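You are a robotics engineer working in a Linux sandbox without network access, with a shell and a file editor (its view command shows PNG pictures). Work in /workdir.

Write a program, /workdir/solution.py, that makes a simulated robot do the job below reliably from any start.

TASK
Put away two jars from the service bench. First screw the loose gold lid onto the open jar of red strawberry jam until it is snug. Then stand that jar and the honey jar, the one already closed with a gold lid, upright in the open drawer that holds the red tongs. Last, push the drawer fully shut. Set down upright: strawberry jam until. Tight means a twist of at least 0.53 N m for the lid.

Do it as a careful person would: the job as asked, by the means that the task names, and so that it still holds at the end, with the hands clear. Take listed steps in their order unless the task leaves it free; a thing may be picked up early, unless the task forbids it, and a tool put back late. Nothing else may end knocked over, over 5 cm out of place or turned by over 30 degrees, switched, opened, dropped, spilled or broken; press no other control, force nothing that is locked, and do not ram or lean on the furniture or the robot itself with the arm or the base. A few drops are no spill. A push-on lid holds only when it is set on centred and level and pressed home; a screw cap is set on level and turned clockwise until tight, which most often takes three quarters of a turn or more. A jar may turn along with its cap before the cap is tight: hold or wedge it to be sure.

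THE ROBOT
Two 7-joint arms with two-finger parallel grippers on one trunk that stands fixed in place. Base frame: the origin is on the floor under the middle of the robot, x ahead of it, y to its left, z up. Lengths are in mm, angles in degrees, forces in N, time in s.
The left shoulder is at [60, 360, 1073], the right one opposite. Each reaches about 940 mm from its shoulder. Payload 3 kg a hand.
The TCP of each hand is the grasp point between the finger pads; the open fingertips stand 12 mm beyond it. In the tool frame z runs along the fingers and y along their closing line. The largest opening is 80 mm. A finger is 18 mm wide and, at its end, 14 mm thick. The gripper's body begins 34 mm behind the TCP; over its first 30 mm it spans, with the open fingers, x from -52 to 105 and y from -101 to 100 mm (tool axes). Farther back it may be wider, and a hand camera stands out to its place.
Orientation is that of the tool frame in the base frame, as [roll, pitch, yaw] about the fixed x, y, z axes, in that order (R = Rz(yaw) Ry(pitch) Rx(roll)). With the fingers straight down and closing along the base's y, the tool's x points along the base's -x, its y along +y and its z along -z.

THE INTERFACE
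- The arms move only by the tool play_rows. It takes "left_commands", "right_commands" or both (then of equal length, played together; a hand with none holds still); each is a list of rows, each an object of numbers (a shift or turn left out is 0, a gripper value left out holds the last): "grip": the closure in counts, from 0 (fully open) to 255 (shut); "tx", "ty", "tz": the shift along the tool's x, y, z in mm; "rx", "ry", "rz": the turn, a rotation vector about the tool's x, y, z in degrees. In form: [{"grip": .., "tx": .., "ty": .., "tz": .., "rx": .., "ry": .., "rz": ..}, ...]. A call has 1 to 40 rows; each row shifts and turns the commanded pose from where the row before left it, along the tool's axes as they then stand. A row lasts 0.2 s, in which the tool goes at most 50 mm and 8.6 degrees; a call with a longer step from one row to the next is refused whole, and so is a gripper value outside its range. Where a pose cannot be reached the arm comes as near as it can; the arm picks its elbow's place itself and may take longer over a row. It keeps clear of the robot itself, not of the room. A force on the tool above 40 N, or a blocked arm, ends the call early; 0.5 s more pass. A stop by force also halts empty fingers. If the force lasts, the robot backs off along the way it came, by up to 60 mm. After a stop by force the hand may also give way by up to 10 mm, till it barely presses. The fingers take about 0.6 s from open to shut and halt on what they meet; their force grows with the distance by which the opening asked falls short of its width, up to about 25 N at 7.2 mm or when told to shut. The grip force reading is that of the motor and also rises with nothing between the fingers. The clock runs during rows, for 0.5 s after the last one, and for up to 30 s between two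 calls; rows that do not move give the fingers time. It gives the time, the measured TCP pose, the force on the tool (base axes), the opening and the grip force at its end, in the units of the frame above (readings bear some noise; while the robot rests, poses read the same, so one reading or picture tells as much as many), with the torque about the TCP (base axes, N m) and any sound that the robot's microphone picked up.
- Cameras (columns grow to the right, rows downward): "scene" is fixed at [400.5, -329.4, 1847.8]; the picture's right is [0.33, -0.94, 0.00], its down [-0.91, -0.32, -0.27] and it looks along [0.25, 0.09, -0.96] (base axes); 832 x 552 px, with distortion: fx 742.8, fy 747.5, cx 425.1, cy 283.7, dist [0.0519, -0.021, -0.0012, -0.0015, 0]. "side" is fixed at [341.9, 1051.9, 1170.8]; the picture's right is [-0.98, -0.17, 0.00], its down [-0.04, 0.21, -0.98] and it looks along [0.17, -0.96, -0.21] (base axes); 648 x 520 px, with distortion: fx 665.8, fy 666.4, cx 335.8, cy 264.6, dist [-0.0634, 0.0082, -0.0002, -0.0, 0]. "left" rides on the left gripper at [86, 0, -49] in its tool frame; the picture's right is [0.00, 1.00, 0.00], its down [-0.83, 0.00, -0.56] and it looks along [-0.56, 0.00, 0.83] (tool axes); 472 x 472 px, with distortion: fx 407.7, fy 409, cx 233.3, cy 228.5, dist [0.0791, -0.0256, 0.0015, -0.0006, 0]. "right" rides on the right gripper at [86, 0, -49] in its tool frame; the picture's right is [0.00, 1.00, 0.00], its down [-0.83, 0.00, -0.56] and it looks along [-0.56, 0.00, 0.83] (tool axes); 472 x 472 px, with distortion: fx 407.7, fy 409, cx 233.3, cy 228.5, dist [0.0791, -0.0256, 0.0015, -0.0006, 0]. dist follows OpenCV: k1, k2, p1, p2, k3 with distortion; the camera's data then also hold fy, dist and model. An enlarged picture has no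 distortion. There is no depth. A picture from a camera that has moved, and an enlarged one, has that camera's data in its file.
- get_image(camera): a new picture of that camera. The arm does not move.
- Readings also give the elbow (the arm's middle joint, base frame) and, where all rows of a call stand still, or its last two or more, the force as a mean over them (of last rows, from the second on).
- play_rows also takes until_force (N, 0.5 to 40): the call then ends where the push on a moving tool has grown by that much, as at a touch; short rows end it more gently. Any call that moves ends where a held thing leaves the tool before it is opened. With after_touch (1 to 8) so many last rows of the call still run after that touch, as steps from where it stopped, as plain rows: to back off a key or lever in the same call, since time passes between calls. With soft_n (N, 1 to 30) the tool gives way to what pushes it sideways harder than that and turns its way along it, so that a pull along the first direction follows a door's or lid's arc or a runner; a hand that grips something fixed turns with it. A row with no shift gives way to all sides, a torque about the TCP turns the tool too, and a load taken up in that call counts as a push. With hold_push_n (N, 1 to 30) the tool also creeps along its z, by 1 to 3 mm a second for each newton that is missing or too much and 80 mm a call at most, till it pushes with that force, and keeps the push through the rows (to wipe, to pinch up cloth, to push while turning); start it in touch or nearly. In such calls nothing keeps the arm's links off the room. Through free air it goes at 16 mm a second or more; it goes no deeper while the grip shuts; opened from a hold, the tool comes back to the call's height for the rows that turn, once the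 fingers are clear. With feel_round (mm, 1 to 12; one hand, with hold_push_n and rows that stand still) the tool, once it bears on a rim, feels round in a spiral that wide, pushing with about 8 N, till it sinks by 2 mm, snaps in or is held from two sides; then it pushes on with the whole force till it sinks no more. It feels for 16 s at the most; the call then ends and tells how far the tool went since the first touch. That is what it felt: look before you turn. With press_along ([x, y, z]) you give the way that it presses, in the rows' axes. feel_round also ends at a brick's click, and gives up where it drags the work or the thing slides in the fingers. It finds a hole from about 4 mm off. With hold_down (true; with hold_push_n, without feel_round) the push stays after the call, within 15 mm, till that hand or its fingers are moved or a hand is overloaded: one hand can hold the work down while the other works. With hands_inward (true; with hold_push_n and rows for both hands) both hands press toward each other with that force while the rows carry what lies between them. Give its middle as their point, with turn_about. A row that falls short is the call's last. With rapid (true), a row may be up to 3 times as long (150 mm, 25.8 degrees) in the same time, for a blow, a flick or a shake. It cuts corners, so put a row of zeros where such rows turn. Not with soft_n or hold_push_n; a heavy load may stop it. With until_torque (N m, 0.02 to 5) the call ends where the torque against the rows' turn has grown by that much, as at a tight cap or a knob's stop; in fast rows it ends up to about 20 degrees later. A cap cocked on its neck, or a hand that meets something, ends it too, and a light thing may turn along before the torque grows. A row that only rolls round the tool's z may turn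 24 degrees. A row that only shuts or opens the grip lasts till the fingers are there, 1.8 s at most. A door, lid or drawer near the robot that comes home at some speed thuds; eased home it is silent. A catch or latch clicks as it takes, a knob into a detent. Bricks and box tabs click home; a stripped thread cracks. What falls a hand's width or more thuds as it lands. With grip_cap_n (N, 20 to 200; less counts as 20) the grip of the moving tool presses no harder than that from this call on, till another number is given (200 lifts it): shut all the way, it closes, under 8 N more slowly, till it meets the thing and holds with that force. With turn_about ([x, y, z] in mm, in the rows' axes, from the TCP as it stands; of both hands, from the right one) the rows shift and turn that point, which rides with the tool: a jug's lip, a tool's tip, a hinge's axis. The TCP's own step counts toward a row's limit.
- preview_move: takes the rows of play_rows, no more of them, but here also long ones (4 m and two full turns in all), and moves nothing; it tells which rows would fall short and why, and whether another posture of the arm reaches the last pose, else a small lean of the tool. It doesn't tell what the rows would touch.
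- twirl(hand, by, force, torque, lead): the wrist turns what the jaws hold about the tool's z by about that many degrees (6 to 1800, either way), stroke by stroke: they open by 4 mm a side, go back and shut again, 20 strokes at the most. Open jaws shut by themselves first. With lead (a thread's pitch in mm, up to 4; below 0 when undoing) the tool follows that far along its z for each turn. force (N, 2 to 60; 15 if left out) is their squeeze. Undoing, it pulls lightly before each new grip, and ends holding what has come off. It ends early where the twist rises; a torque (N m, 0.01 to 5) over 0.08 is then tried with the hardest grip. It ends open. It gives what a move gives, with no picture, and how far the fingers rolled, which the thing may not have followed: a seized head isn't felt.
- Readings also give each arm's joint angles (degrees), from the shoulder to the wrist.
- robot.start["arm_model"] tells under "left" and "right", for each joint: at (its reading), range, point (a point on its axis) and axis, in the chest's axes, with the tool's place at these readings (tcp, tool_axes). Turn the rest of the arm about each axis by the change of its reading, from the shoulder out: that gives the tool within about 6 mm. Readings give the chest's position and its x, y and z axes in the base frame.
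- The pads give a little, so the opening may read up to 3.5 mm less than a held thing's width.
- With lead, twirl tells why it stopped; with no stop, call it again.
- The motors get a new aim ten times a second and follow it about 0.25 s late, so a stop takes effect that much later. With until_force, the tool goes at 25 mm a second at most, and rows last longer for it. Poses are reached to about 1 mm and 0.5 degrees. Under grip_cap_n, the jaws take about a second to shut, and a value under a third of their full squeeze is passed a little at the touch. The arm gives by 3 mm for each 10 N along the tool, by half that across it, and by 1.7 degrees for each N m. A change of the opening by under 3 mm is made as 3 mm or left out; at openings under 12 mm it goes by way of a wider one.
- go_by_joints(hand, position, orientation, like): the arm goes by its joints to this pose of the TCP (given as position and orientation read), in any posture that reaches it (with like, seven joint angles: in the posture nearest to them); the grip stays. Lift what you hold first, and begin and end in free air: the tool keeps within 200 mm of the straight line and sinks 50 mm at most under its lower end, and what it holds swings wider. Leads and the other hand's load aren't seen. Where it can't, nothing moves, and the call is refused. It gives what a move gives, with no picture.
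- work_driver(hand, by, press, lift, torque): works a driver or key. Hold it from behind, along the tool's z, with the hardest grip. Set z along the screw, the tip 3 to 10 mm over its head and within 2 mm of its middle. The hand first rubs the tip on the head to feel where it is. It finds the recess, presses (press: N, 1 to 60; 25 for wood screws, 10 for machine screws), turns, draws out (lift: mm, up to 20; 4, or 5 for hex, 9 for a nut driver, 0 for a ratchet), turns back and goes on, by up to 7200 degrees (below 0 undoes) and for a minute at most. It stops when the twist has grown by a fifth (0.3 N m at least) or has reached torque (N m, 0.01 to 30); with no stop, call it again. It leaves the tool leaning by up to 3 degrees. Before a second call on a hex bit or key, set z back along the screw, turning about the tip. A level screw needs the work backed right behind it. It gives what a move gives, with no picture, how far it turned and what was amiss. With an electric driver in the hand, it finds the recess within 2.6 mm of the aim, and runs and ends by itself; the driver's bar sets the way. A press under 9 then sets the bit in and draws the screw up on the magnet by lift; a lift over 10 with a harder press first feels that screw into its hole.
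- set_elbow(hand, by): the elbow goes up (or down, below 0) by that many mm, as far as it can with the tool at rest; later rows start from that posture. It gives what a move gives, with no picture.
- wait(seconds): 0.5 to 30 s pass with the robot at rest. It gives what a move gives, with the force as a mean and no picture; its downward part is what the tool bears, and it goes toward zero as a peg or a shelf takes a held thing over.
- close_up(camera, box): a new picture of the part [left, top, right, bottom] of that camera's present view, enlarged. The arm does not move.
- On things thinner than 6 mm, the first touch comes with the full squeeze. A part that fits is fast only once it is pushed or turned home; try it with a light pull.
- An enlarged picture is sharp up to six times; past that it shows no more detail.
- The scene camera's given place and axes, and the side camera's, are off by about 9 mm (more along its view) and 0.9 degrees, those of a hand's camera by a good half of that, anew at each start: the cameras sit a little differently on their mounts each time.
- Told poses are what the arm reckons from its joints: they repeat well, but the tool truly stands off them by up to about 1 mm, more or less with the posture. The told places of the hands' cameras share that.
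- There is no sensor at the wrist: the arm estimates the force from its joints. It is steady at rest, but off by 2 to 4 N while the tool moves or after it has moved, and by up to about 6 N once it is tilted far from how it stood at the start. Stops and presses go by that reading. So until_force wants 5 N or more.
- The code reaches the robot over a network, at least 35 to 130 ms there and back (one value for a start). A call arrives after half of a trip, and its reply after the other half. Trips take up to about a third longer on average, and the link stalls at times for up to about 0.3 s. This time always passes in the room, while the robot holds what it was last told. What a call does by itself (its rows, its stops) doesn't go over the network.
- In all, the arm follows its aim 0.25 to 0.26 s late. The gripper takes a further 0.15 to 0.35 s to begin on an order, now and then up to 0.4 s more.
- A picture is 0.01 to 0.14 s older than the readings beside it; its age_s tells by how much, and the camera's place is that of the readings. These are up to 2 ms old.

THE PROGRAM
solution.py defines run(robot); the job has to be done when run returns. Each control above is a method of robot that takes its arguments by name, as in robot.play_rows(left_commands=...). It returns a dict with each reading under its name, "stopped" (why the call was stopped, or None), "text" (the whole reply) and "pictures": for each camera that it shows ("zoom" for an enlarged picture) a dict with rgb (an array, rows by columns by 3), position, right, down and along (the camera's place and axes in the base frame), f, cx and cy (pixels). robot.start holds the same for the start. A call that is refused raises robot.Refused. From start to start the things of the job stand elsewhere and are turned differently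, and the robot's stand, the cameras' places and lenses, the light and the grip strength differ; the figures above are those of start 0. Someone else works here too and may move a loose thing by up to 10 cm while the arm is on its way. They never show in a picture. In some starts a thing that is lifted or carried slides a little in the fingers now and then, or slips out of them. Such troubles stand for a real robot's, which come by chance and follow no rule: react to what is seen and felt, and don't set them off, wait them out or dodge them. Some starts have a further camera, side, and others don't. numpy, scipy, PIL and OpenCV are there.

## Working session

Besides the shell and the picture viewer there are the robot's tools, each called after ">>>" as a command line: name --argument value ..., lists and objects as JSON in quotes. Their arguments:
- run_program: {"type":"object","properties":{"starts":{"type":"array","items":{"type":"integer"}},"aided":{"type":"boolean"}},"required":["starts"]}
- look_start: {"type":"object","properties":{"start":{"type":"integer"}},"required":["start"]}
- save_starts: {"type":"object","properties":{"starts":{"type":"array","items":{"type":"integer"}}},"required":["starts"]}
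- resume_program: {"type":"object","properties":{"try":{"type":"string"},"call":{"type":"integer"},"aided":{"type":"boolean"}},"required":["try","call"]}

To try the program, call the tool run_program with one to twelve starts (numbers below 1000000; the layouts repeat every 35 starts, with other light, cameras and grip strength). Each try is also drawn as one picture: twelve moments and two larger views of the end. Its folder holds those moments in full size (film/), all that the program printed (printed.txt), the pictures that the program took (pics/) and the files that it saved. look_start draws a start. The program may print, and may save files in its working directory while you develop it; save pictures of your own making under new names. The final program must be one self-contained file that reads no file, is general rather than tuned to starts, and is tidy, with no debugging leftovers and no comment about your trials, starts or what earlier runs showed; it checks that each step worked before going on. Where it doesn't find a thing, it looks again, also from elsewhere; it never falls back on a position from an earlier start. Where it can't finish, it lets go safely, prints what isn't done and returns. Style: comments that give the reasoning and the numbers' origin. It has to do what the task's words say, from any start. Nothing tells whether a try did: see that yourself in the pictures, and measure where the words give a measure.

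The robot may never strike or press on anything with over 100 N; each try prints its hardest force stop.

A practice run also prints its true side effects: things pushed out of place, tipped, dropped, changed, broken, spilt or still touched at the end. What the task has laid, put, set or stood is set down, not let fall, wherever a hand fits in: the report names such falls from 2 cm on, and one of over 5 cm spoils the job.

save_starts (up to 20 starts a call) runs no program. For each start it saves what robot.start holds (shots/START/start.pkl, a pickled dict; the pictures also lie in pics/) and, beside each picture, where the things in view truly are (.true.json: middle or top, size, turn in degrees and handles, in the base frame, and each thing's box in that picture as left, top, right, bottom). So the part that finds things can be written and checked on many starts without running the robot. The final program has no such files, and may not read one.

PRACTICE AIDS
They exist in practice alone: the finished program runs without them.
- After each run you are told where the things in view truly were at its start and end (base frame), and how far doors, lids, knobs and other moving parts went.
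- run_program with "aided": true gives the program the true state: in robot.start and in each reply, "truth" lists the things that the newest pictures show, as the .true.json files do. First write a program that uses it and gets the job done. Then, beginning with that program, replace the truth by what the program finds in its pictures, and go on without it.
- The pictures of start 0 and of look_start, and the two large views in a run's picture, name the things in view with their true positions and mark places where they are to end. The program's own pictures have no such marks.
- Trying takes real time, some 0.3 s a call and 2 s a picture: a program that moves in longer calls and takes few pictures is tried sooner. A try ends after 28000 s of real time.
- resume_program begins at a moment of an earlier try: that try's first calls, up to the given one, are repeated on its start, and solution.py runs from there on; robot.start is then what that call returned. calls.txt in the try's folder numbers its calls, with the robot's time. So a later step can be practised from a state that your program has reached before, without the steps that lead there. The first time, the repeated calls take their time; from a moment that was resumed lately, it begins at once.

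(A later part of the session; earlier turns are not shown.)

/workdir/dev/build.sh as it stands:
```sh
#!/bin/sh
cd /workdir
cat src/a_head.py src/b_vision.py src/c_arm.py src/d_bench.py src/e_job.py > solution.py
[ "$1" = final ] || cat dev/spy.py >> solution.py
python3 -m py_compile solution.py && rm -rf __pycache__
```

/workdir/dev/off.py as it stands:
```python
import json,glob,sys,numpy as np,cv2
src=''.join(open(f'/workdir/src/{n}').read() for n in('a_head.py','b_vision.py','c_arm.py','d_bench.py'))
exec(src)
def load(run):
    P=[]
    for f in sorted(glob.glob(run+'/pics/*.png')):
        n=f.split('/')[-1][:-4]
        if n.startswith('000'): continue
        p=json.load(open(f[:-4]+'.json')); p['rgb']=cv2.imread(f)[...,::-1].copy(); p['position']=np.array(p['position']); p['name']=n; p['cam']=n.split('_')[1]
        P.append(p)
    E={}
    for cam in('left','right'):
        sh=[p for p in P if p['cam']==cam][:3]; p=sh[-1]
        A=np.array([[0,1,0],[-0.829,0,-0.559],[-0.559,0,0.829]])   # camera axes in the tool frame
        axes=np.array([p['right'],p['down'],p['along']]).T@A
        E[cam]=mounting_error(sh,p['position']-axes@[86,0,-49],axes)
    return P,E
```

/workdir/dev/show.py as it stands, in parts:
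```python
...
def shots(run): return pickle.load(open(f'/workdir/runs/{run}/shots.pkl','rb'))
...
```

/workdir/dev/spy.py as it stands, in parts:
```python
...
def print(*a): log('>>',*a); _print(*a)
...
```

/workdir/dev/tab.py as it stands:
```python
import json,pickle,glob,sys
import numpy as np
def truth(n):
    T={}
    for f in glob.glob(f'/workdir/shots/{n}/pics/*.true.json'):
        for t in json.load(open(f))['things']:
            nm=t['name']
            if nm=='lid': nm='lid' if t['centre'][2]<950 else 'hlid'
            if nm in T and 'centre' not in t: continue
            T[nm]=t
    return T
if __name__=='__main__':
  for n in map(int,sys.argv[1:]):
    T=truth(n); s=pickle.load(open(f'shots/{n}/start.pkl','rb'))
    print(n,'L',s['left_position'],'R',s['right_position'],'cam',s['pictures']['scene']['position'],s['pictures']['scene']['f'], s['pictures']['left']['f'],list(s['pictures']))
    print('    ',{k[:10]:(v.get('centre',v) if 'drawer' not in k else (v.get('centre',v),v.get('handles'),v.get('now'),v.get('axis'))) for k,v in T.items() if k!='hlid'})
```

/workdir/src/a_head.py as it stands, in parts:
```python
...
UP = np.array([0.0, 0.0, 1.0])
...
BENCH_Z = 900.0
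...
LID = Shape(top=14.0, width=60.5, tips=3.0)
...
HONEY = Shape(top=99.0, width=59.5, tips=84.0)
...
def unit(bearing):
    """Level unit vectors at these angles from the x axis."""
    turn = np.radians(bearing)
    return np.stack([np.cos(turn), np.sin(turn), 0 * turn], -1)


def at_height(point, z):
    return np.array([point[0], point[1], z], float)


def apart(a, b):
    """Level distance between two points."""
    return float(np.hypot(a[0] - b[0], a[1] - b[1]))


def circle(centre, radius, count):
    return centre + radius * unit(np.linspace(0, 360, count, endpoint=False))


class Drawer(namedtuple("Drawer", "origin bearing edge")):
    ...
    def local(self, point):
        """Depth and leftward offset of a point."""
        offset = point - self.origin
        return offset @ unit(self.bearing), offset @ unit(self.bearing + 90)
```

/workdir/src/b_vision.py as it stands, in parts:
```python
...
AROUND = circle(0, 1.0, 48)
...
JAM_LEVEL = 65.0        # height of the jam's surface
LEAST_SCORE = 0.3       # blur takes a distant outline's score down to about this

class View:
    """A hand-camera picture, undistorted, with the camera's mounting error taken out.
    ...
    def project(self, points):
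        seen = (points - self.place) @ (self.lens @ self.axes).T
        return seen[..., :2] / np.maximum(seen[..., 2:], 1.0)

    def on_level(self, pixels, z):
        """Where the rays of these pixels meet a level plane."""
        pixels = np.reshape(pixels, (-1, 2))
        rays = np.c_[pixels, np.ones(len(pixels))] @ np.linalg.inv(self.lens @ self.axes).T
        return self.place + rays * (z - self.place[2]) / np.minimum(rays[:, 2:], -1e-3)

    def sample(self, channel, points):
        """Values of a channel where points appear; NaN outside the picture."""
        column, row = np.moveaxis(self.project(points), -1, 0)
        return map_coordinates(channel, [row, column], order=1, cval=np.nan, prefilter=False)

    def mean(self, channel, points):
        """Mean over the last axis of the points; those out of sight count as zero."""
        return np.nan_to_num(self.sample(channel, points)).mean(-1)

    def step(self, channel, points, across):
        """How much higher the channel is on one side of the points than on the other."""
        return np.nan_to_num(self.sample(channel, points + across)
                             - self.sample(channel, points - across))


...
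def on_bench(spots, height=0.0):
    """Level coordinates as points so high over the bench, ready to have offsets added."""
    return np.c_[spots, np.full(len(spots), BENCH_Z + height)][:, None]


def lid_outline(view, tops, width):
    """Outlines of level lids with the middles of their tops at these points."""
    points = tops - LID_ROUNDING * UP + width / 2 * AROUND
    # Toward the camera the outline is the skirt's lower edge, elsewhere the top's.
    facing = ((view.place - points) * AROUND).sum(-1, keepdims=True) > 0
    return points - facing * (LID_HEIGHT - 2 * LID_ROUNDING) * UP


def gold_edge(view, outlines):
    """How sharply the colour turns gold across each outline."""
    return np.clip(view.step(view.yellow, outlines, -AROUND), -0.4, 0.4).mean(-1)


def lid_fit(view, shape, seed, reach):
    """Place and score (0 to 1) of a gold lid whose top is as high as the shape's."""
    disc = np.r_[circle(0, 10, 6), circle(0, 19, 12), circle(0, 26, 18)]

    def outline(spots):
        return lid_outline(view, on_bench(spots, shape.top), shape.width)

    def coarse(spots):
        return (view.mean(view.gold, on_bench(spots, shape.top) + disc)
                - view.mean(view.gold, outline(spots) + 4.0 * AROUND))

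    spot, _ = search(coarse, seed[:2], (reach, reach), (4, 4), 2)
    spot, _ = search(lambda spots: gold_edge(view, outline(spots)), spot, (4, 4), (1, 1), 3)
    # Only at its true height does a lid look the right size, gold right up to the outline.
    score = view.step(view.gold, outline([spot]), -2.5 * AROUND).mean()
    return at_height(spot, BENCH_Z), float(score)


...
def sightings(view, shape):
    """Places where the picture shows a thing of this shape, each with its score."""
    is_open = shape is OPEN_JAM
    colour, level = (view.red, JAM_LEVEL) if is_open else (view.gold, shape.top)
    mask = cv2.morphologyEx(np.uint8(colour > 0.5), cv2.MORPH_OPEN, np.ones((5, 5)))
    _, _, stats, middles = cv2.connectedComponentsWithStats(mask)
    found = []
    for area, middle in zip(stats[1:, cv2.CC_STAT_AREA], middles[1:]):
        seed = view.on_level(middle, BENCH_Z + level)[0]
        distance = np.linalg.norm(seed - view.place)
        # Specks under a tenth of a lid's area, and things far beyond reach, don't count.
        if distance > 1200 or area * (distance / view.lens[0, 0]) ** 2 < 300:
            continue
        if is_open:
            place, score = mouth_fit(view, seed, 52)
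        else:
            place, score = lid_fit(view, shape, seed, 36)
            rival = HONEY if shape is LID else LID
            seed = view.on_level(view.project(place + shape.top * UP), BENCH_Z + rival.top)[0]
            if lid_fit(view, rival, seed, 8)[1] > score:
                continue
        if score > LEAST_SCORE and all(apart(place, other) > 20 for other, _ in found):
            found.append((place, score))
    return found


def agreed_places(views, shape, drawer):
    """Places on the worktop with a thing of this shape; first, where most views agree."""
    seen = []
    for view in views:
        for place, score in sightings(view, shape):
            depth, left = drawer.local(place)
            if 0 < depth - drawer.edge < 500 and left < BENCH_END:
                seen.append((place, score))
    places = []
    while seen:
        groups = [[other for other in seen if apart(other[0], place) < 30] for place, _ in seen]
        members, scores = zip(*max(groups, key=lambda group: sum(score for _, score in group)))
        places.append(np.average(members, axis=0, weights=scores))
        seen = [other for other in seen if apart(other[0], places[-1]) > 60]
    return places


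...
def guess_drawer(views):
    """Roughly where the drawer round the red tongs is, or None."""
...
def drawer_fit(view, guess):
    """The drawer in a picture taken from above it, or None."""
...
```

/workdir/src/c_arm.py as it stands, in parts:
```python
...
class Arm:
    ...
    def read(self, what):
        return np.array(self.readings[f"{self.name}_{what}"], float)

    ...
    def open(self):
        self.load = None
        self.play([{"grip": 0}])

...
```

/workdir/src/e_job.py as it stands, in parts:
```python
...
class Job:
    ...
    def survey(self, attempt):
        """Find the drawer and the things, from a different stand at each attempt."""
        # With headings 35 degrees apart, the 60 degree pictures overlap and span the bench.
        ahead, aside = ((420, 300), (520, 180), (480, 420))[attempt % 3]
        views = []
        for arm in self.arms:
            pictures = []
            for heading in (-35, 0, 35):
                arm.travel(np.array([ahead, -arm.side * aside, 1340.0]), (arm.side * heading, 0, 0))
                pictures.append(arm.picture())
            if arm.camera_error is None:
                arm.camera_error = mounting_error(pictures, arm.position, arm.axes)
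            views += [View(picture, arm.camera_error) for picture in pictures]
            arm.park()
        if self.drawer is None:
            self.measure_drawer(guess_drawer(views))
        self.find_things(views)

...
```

View /workdir/dev/a.png

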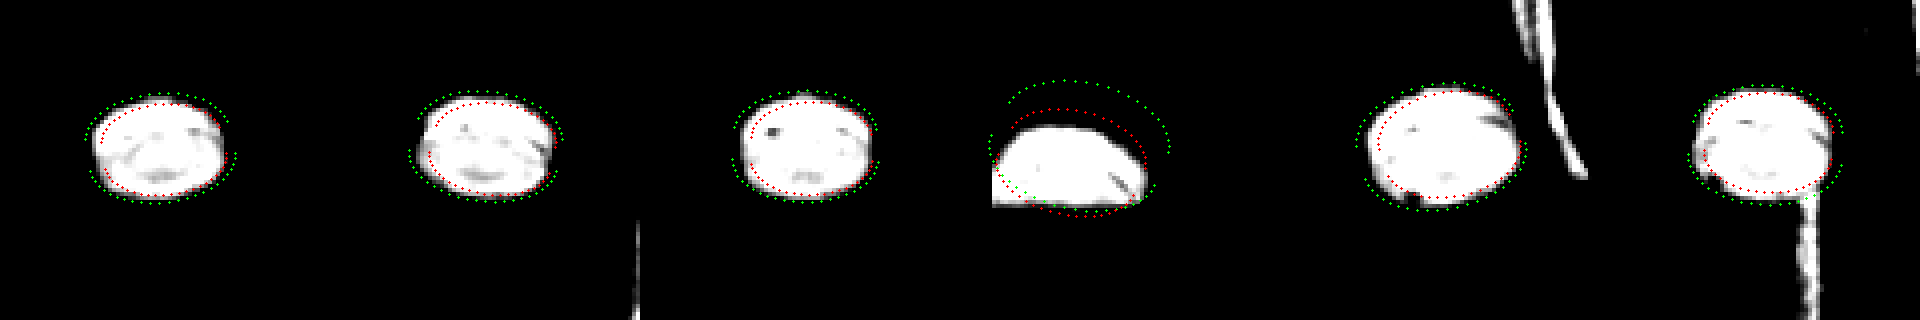

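```bash
cd /workdir && cat dev/lay.py | head -40; ls shots | tr '\n' ' '; ls runs | sed 's/_.*//' | uniq -c | tr '\n' ' '; ls runs/013_start74 runs/013_start74/pics | head -30
```

```text
import sys; sys.path.insert(0,'/workdir/dev')
from tab import truth
import numpy as np
def layout(n):
    T=truth(n); f=lambda k:next((v for a,v in T.items() if a.startswith(k) and 'centre' in v),None)
    d=f('second'); ax=-np.array(d['axis']); b=np.degrees(np.arctan2(ax[1],ax[0])); lf=np.array([-ax[1],ax[0],0])
    o=np.array(d['handles'][0])+39*ax; o[2]=0; e=o+197*ax
    loc=lambda t:(int((np.array(t['centre'])-e)@ax),int((np.array(t['centre'])-e)@lf))
    return T,f,o,b,loc
if __name__=='__main__':
  print(list(truth(1)))
  for n in range(35):
    try: T,f,o,b,loc=layout(n)
    except Exception as e: print(n,'?',e); continue
    s=f'{n:2d} o {o[:2].astype(int)} b {b:.0f}'
    for k in('lid','straw','honey','toast r','toaster','sandw','bread','tongs'):
        t=f(k); s+=f' {k[:7]} '+(str(loc(t)).replace(' ','') if t else '-')
    print(s)
  for k,v in truth(1).items(): print(k,v.get('centre'),v.get('size'),v.get('yaw'))
0 1 10 11 12 13 14 15 16 17 18 19 2 20 21 22 23 24 25 26 27 28 29 3 30 31 32 33 34 35 39 4 5 6 7 8 9       1 003       1 004       4 005      12 006       1 007       1 008       8 009      12 010      12 011      12 012      12 013       8 014       1 015       1 016       1 017       1 018       1 019       1 020       1 021       1 022       3 023      12 024       1 025       1 026       1 027       1 028       1 029       1 030       1 031       1 032       1 033       6 034       2 035       2 036      12 037 runs/013_start74:
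calls.txt
film
film.png
log.txt
pics
printed.txt
shots.pkl
solution.py

runs/013_start74/pics:
000_left.json
000_left.png
000_right.json
000_right.png
000_scene.json
000_scene.png
000_side.json
000_side.png
006_right.json
006_right.png
008_right.json
008_right.png
011_right.json
011_right.png
014_left.json
014_left.png
017_left.json
017_left.png
019_left.json
```

```bash
cd /workdir && cat > dev/mkset.py <<'EOF'
exec(open('dev/off.py').read())
import pickle,re,os
from multiprocessing import Pool
T={}
def note(n,items):
    d=T.setdefault(n%35,{})
    for t in items:
        if 'centre' not in t or 'size' not in t: continue
        c=np.array(t['centre'],float)
        if t['name']=='honey jar' and abs(c[2]-948)<2: d.setdefault('honey',c)
        if t['name'].startswith('straw') and abs(c[2]-951)<2: d.setdefault('jam',c)
        if t['name']=='lid' and abs(c[2]-907)<2: d.setdefault('lid',c)
for n in range(35):
    for f in glob.glob(f'shots/{n}/pics/*.true.json'):
        j=json.load(open(f)); note(n,j if isinstance(j,list) else next(v for v in j.values() if isinstance(v,list)))
runs={}
for r in sorted(glob.glob('runs/*')):
    n=int(r.split('start')[1]); k=int(r[5:8])
    if k<10 or 14<=k<=22 or 26<=k<=33: continue
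    runs[n]=r
    if os.path.exists(r+'/shots.pkl'):
        for s in pickle.load(open(r+'/shots.pkl','rb'))[:7]: note(n,s['truth'] or [])
print({n:[k for k in('honey','jam','lid') if k not in d] for n,d in T.items() if len(d)<3})
def one(a):
    n,r=a; P,E=load(r); P=P[:7]
    V=[View(p,E[p['cam']]) for p in P]; g=guess_drawer(V[:6]); d=drawer_fit(V[6],g)
    return dict(n=n,run=r,P=P[:6],E=E,truth=T[n%35],drawer=(d.origin,d.bearing,d.edge))
D=Pool(2).map(one,sorted(runs.items()))
pickle.dump(D,open('dev/surveys.pkl','wb')); print(len(D),len({d['n']%35 for d in D}))
EOF
time python3 dev/mkset.py
```

```text
{}
71 35
real	0m42.286s
user	1m8.752s
sys	0m10.714s
```

```bash
cd /workdir && cat > dev/v13.py <<'EOF'
exec(open('dev/off.py').read())
import pickle
from multiprocessing import Pool
D=pickle.load(open('dev/surveys.pkl','rb'))
def scores(v,shape,place):
    o=lid_outline(v,on_bench([place[:2]],shape.top),shape.width)[0]
    px=np.linalg.norm(o.mean(0)-v.place)/v.lens[0,0]
    # outward unit steps of one pixel
    q=v.project(o); out=v.project(o+AROUND)-q; per=1/np.maximum(np.linalg.norm(out,axis=-1,keepdims=True),0.2)
    r={'old':v.step(v.gold,o,-2.5*AROUND).mean(),'edge1':gold_edge(v,o)}
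    r['y2.5']=np.clip(v.step(v.yellow,o,-2.5*AROUND),-0.4,0.4).mean()
    r['ypx1']=np.clip(v.step(v.yellow,o,-per*AROUND),-0.4,0.4).mean()
    r['ypx1u']=v.step(v.yellow,o,-per*AROUND).mean()
    r['yd']=v.step(v.yellow,o,-px*AROUND).mean()
    # body under the lid on the camera's side
    top=place+shape.top*UP; tw=at_height(v.place-top,0); b=np.degrees(np.arctan2(tw[1],tw[0]))
    body=np.array([top+h*UP+36*unit(b+a) for h in(-30,-45,-60,-75) for a in(-50,-25,0,25,50)])
    r['body']=(v.sample(v.redness,body),v.sample(v.yellow,body),v.sample(v.light,body))
    return r
def one(d):
    out=[]
    for p in d['P']:
        v=View(p,d['E'][p['cam']])
        for k,sh,rv in(('honey',HONEY,LID),('lid',LID,HONEY)):
            t=at_height(d['truth'][k],900+sh.top); px=v.project(t)
            if not((px>20).all() and (px<452).all()) or np.linalg.norm(t-v.place)>1200: continue
            if px[1]>340 and (px[0]<90 or px[0]>380): continue
            pl,sc=lid_fit(v,sh,t,36)
            if not v.mean(v.gold,pl+sh.top*UP+circle(0,15,12))>0.4: continue
            seed=v.on_level(v.project(pl+sh.top*UP),BENCH_Z+rv.top)[0]
            rp,rs=lid_fit(v,rv,seed,8)
            out.append((d['n'],p['name'],k,np.linalg.norm(t-v.place),apart(pl,t),scores(v,sh,pl),scores(v,rv,rp)))
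    return out
R=sum(Pool(2).map(one,D),[]); pickle.dump(R,open('dev/v13.pkl','wb'))
for k in('honey','lid'):
    X=[x for x in R if x[2]==k]; print(k,len(X),'err',np.percentile([x[4] for x in X],[50,90,99,100]).round(),'dist',np.percentile([x[3] for x in X],[0,50,90,100]).round())
    for m in('old','edge1','y2.5','ypx1','ypx1u','yd'):
        a=np.array([x[5][m] for x in X]); b=np.array([x[6][m] for x in X])
        print('  ',m,'wrong',(b>a).sum(),'ratio pct',np.percentile(b/np.maximum(a,1e-3),[50,90,99]).round(2),'score pct',np.percentile(a,[1,10,50]).round(2),sorted({x[0] for x,w in zip(X,b>a) if w}))
EOF
time python3 dev/v13.py
```

```text
honey 192 err [ 5. 10. 21. 24.] dist [477. 592. 758. 882.]
   old wrong 9 ratio pct [0.55 0.88 1.49] score pct [0.17 0.49 0.7 ] [1, 6, 11, 62, 69, 1006, 1007, 1019]
   edge1 wrong 2 ratio pct [0.59 0.78 0.97] score pct [0.08 0.11 0.15] [69, 1014]
   y2.5 wrong 3 ratio pct [0.61 0.79 1.05] score pct [0.16 0.26 0.33] [6, 69, 1014]
   ypx1 wrong 9 ratio pct [0.7  0.91 1.16] score pct [0.14 0.19 0.23] [1, 6, 56, 62, 69, 79, 100, 1014, 1021]
   ypx1u wrong 9 ratio pct [0.7  0.91 1.16] score pct [0.14 0.19 0.23] [1, 6, 56, 62, 69, 79, 100, 1014, 1021]
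   yd wrong 11 ratio pct [0.71 0.92 1.21] score pct [0.13 0.18 0.21] [1, 6, 56, 62, 69, 79, 100, 1006, 1007, 1014, 1021]
lid 206 err [ 4.  8. 13. 39.] dist [548. 654. 732. 801.]
   old wrong 1 ratio pct [0.34 0.41 0.6 ] score pct [0.42 0.57 0.75] [3]
   edge1 wrong 1 ratio pct [0.35 0.4  0.47] score pct [0.11 0.13 0.16] [3]
   y2.5 wrong 1 ratio pct [0.36 0.41 0.45] score pct [0.22 0.27 0.31] [3]
   ypx1 wrong 1 ratio pct [0.3  0.34 0.41] score pct [0.18 0.22 0.26] [3]
   ypx1u wrong 1 ratio pct [0.29 0.33 0.39] score pct [0.2  0.23 0.27] [3]
   yd wrong 1 ratio pct [0.29 0.33 0.39] score pct [0.19 0.21 0.26] [3]
real	0m4.703s
user	0m7.259s
sys	0m1.314s
```

```bash
cd /workdir && cp src/b_vision.py dev/b_vision_037.py && python3 - <<'EOF'
p='src/b_vision.py'
s=open(p).read()
s=s.replace('''    # Only at its true height does a lid look the right size, gold right up to the outline.
    score = view.step(view.gold, outline([spot]), -2.5 * AROUND).mean()
    return at_height(spot, BENCH_Z), float(score)
''','''    # Gold has to reach right up to the outline, but for two pixels of blur.
    margin = max(2.5, 2 * np.linalg.norm(on_bench([spot]) - view.place) / view.lens[0, 0])
    score = view.step(view.gold, outline([spot]), -margin * AROUND).mean()
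    return at_height(spot, BENCH_Z), float(score)


def lies_loose(view, top):
    """Whether the lid seen in the direction of a point lies on the bench, not on a jar."""
    def sharpness(shape):
        seed = view.on_level(view.project(top), BENCH_Z + shape.top)[0]
        place, _ = lid_fit(view, shape, seed, 8)
        return gold_edge(view, lid_outline(view, place + shape.top * UP, shape.width))

    # Only at its true height does a lid look the right size.  A loose lid fits twice as
    # well on the bench as on a jar; one on a jar fits at least as well there.
    return sharpness(LID) > 1.45 * sharpness(HONEY)
''')
s=s.replace('''            rival = HONEY if shape is LID else LID
            seed = view.on_level(view.project(place + shape.top * UP), BENCH_Z + rival.top)[0]
            if lid_fit(view, rival, seed, 8)[1] > score:
                continue
''','''            if lies_loose(view, place + shape.top * UP) != (shape is LID):
                continue
''')
open(p,'w').write(s)
EOF
cat > dev/v14.py <<'EOF'
import pickle,numpy as np,sys
from multiprocessing import Pool
def ns(f):
    n={}; exec(open('src/a_head.py').read()+open(f).read(),n); return n
N={f:ns(f) for f in sys.argv[1:]}
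D=pickle.load(open('dev/surveys.pkl','rb'))
def one(d):
    r={}
    for f,n in N.items():
        dr=n['Drawer'](*d['drawer']); V=[n['View'](p,d['E'][p['cam']]) for p in d['P']]
        for k,sh in(('lid','LID'),('honey','HONEY'),('jam','OPEN_JAM')):
            S=[(p,s) for v in V for p,s in n['sightings'](v,n[sh]) if 0<dr.local(p)[0]-dr.edge<500 and dr.local(p)[1]<265]
            t=d['truth'][k]; good=[s for p,s in S if n['apart'](p,t)<45]; bad=[(p[:2].round().tolist(),round(s,2)) for p,s in S if n['apart'](p,t)>=45]
            A=n['agreed_places'](V,n[sh],dr)
            r[f,k]=(n['apart'](A[0],t) if A else np.nan,sum(good),bad)
    return d['n'],r
R=Pool(2).map(one,D)
for f in N:
    print(f)
    for k in('lid','honey','jam'):
        e=np.array([r[f,k][0] for n,r in R]); g=np.array([r[f,k][1] for n,r in R])
        print(' ',k,'missed',[n for n,r in R if np.isnan(r[f,k][0])],'err',np.nanpercentile(e,[50,90,100]).round(),'votes',np.percentile(g,[0,5,20,50]).round(2),'false',[(n,r[f,k][2]) for n,r in R if r[f,k][2]])
EOF
time python3 dev/v14.py dev/b_vision_037.py src/b_vision.py
```

```text
dev/b_vision_037.py
  lid missed [] err [ 3.  7. 13.] votes [0.52 1.15 1.92 2.26] false [(1, [([772.0, 288.0], 0.42)]), (2, [([917.0, -970.0], 0.35), ([932.0, -47.0], 0.45)]), (11, [([949.0, 235.0], 0.41)]), (12, [([698.0, 131.0], 0.38)]), (13, [([931.0, -1065.0], 0.32)]), (62, [([709.0, 202.0], 0.58)]), (1006, [([840.0, 226.0], 0.45)])]
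  honey missed [1019] err [ 4.  7. 12.] votes [0.   1.15 1.52 1.97] false [(1, [([839.0, -928.0], 0.33)]), (67, [([728.0, 217.0], 0.31)]), (1017, [([817.0, -818.0], 0.34)]), (1024, [([858.0, -871.0], 0.33)])]
  jam missed [] err [ 4.  9. 28.] votes [0.94 1.25 2.65 2.93] false [(0, [([755.0, -301.0], 0.62)]), (22, [([1090.0, -500.0], 0.3), ([897.0, -290.0], 0.51)]), (64, [([783.0, -222.0], 0.37), ([674.0, 171.0], 0.37)]), (67, [([666.0, -173.0], 0.43)]), (69, [([822.0, -204.0], 0.42)]), (84, [([1040.0, -163.0], 0.3)]), (92, [([896.0, -293.0], 0.65)]), (1002, [([899.0, -305.0], 0.59)]), (1003, [([607.0, 226.0], 0.49)]), (1009, [([774.0, -225.0], 0.34)]), (1014, [([828.0, -197.0], 0.51)]), (1023, [([630.0, 253.0], 0.37)])]
src/b_vision.py
  lid missed [] err [ 3.  7. 13.] votes [0.64 1.29 2.27 2.54] false [(66, [([914.0, 216.0], 0.33)]), (1002, [([1017.0, -326.0], 0.3)])]
  honey missed [] err [ 3.  7. 23.] votes [0.91 1.45 2.09 2.37] false [(1, [([839.0, -928.0], 0.44)]), (2, [([806.0, -829.0], 0.42), ([801.0, -913.0], 0.36)]), (3, [([761.0, 256.0], 0.39)]), (9, [([847.0, -863.0], 0.32)]), (10, [([846.0, -859.0], 0.4)]), (12, [([846.0, -942.0], 0.33)]), (13, [([820.0, -912.0], 0.36)]), (15, [([709.0, 251.0], 0.34)]), (22, [([800.0, 87.0], 0.31)]), (59, [([765.0, 248.0], 0.38)]), (67, [([728.0, 217.0], 0.4)]), (79, [([850.0, -777.0], 0.35), ([855.0, -867.0], 0.32), ([935.0, -784.0], 0.4)]), (80, [([849.0, -866.0], 0.33)]), (95, [([782.0, 169.0], 0.31)]), (118, [([818.0, -917.0], 0.41)]), (1005, [([786.0, 172.0], 0.36)]), (1012, [([766.0, 221.0], 0.33)]), (1017, [([817.0, -818.0], 0.44), ([819.0, -910.0], 0.35), ([905.0, -819.0], 0.41)]), (1019, [([884.0, -342.0], 0.35)]), (1024, [([858.0, -871.0], 0.45), ([1081.0, -579.0], 0.37), ([1078.0, -587.0], 0.33)])]
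  jam missed [] err [ 4.  9. 28.] votes [0.94 1.25 2.65 2.93] false [(0, [([755.0, -301.0], 0.62)]), (22, [([1090.0, -500.0], 0.3), ([897.0, -290.0], 0.51)]), (64, [([783.0, -222.0], 0.37), ([674.0, 171.0], 0.37)]), (67, [([666.0, -173.0], 0.43)]), (69, [([822.0, -204.0], 0.42)]), (84, [([1040.0, -163.0], 0.3)]), (92, [([896.0, -293.0], 0.65)]), (1002, [([899.0, -305.0], 0.59)]), (1003, [([607.0, 226.0], 0.49)]), (1009, [([774.0, -225.0], 0.34)]), (1014, [([828.0, -197.0], 0.51)]), (1023, [([630.0, 253.0], 0.37)])]
real	1m11.043s
user	2m12.313s
sys	0m2.482s
```

```bash
cd /workdir && python3 - <<'EOF'
p='src/b_vision.py'
s=open(p).read()
s=s.replace('''        places.append(np.average(members, axis=0, weights=scores))
''','''        if sum(scores) < 0.5:   # crusts and half-hidden lids get this far
            break
        places.append(np.average(members, axis=0, weights=scores))
''')
s=s.replace("LEAST_SCORE = 0.3       # blur takes a distant outline's score down to about this","LEAST_SCORE = 0.3       # a lamp's glare takes a true outline's score down to about this")
open(p,'w').write(s)
p='src/e_job.py'
s=open(p).read()
s=s.replace("((420, 300), (520, 180), (480, 420))","((420, 300), (520, 180), (580, 420))")
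open(p,'w').write(s)
EOF
cat > dev/v15.py <<'EOF'
import pickle,numpy as np,sys,glob
from multiprocessing import Pool
def ns(f):
    n={}; exec(open('src/a_head.py').read()+open(f).read(),n); return n
N=[ns('dev/b_vision_037.py'),ns('src/b_vision.py')]; n0=N[0]
from scipy.spatial.transform import Rotation
def one(f):
    S=pickle.load(open(f,'rb')); E={}; out=[]
    for cam in('left','right'):
        sh=[s for s in S if s['cam']==cam][:3]
        if len(sh)<3 or not all('survey' in s['tag'] for s in sh): continue
        st=sh[-1]['state']
        E[cam]=n0['mounting_error']([s['pic'] for s in sh],np.array(st[cam+'_position']),Rotation.from_euler('xyz',st[cam+'_orientation'],degrees=True).as_matrix())
    for i,s in enumerate(S):
        if s['cam'] not in E or not s['truth']: continue
        kind='close' if 'sight' in s['tag'] else 'arrive' if ('look<stow' in s['tag'] or 'look_in_drawer' in s['tag']) else 'survey' if 'survey' in s['tag'] and i>6 else None
        if not kind: continue
        for t in s['truth']:
            if t['name']!='lid' or 'centre' not in t or t.get('tilt',0)>2: continue
            c=np.array(t['centre'],float); z=c[2]
            k='LID' if abs(z-907)<2 else 'HONEY' if abs(z-992)<2 else 'SHUT_JAM' if abs(z-1000)<2.5 else 'dHONEY' if abs(z-702)<2 else 'dSHUT_JAM' if abs(z-710)<2.5 else None
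            if not k or (k[0]=='d')!=(kind=='arrive'): continue
            r=[]
            for n in N:
                v=n['View'](s['pic'],E[s['cam']]); px=v.project(c)
                sh=n[k] if k[0]!='d' else n[k[1:]]._replace(top=n[k[1:]].top-290)
                if kind=='survey' and k=='SHUT_JAM': sh=n['HONEY']
                g=[(n['apart'](p,c),sc) for p,sc in n['sightings'](v,sh) if n['apart'](p,c)<60]
                r.append(min(g) if g else (np.nan,0))
            if (px>50).all() and (px<420).all() and (kind!='close' or np.linalg.norm(c-v.place)<280): out.append((f[5:-10],i,kind,k,r))
    return out
R=sum(Pool(2).map(one,sorted(glob.glob('runs/01[0-2]*/shots.pkl')+glob.glob('runs/02[35]*/shots.pkl')+glob.glob('runs/03[46]*/shots.pkl'))),[])
for key in sorted({x[2:4] for x in R}):
    X=[x for x in R if x[2:4]==key]
    for j in(0,1):
        e=np.array([x[4][j][0] for x in X]); sc=np.array([x[4][j][1] for x in X])
        print(key,len(X),'old new'.split()[j],'miss',np.isnan(e).sum(),'err',np.nanpercentile(e,[50,100]).round(1),'score',np.percentile(sc,[0,10,50]).round(2))
    for x in X:
        if np.isnan(x[4][1][0]) and not np.isnan(x[4][0][0]): print('   lost',x)
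EOF
time python3 dev/v15.py; python3 dev/v14.py src/b_vision.py | cut -c1-110
```

```text
('arrive', 'dHONEY') 48 old miss 0 err [1.  2.9] score [0.41 0.63 0.69]
('arrive', 'dHONEY') 48 new miss 3 err [1.  2.6] score [0.   0.63 0.69]
   lost ('023_start102', 24, 'arrive', 'dHONEY', [(2.9255055015400817, 0.40797102451324463), (nan, 0)])
   lost ('023_start109', 33, 'arrive', 'dHONEY', [(2.022344869132091, 0.5612037777900696), (nan, 0)])
   lost ('023_start118', 33, 'arrive', 'dHONEY', [(1.5011504694986604, 0.477419376373291), (nan, 0)])
('arrive', 'dSHUT_JAM') 53 old miss 0 err [1.3 3.8] score [0.43 0.48 0.69]
('arrive', 'dSHUT_JAM') 53 new miss 5 err [1.2 3.8] score [0.   0.46 0.69]
   lost ('023_start102', 24, 'arrive', 'dSHUT_JAM', [(1.905555762873332, 0.48134884238243103), (nan, 0)])
   lost ('023_start109', 16, 'arrive', 'dSHUT_JAM', [(1.042869780569665, 0.49071183800697327), (nan, 0)])
   lost ('023_start109', 33, 'arrive', 'dSHUT_JAM', [(0.6694510608356082, 0.46769437193870544), (nan, 0)])
   lost ('023_start118', 17, 'arrive', 'dSHUT_JAM', [(2.4073509351178277, 0.43700817227363586), (nan, 0)])
   lost ('023_start118', 33, 'arrive', 'dSHUT_JAM', [(2.039760178248755, 0.4272991120815277), (nan, 0)])
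('close', 'HONEY') 72 old miss 3 err [0.9 2.6] score [0.   0.76 0.91]
('close', 'HONEY') 72 new miss 3 err [0.9 2.6] score [0.   0.76 0.91]
('close', 'LID') 144 old miss 1 err [1.2 3.6] score [0.   0.45 0.87]
('close', 'LID') 144 new miss 1 err [1.2 3.6] score [0.   0.45 0.87]
('close', 'SHUT_JAM') 6 old miss 0 err [1.  3.1] score [0.57 0.61 0.79]
('close', 'SHUT_JAM') 6 new miss 0 err [1.  3.1] score [0.57 0.61 0.79]
('survey', 'HONEY') 43 old miss 0 err [2.1 5.2] score [0.47 0.67 0.75]
('survey', 'HONEY') 43 new miss 0 err [2.1 5.2] score [0.47 0.68 0.81]
('survey', 'LID') 11 old miss 0 err [3.3 4.5] score [0.84 0.85 0.89]
('survey', 'LID') 11 new miss 0 err [3.3 4.5] score [0.85 0.85 0.9 ]
('survey', 'SHUT_JAM') 3 old miss 0 err [4.  4.1] score [0.94 0.94 0.95]
('survey', 'SHUT_JAM') 3 new miss 0 err [4.  4.1] score [0.94 0.94 0.94]
src/b_vision.py
  lid missed [] err [ 3.  7. 13.] votes [0.64 1.29 2.27 2.54] false [(66, [([914.0, 216.0], 0.33)]), (1002, [(
  honey missed [] err [ 3.  7. 23.] votes [0.91 1.45 2.09 2.37] false [(1, [([839.0, -928.0], 0.44)]), (2, [([
  jam missed [] err [ 4.  9. 28.] votes [0.94 1.25 2.65 2.93] false [(0, [([755.0, -301.0], 0.62)]), (22, [([1
real	0m24.415s
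user	0m41.868s
sys	0m2.947s
```

```bash
cd /workdir && python3 - <<'EOF'
p='src/b_vision.py'
s=open(p).read()
s=s.replace('''def lies_loose(view, top):
    """Whether the lid seen in the direction of a point lies on the bench, not on a jar."""''','''def lies_loose(view, top, jar):
    """Whether the lid seen in the direction of a point lies on the bench, not on such a jar."""''')
s=s.replace("1.45 * sharpness(HONEY)","1.45 * sharpness(jar)")
s=s.replace('''            if lies_loose(view, place + shape.top * UP) != (shape is LID):
''','''            loose = lies_loose(view, place + shape.top * UP, HONEY if shape is LID else shape)
            if loose != (shape is LID):
''')
open(p,'w').write(s)
EOF
python3 dev/v15.py | grep -E 'new|lost'; python3 dev/v14.py src/b_vision.py | cut -c1-80; dev/build.sh final; cp solution.py dev/final_038.py; awk 'length>100' solution.py
```

```text
('arrive', 'dHONEY') 48 new miss 0 err [1.  2.9] score [0.41 0.63 0.69]
('arrive', 'dSHUT_JAM') 53 new miss 0 err [1.3 3.8] score [0.43 0.48 0.69]
('close', 'HONEY') 72 new miss 3 err [0.9 2.6] score [0.   0.76 0.91]
('close', 'LID') 144 new miss 1 err [1.2 3.6] score [0.   0.45 0.87]
('close', 'SHUT_JAM') 6 new miss 0 err [1.  3.1] score [0.57 0.61 0.79]
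('survey', 'HONEY') 43 new miss 0 err [2.1 5.2] score [0.47 0.68 0.81]
('survey', 'LID') 11 new miss 0 err [3.3 4.5] score [0.85 0.85 0.9 ]
('survey', 'SHUT_JAM') 3 new miss 0 err [4.  4.1] score [0.94 0.94 0.94]
src/b_vision.py
  lid missed [] err [ 3.  7. 13.] votes [0.64 1.29 2.27 2.54] false [(66, [([914
  honey missed [] err [ 3.  7. 23.] votes [0.91 1.45 2.09 2.37] false [(1, [([83
  jam missed [] err [ 4.  9. 28.] votes [0.94 1.25 2.65 2.93] false [(0, [([755.
```

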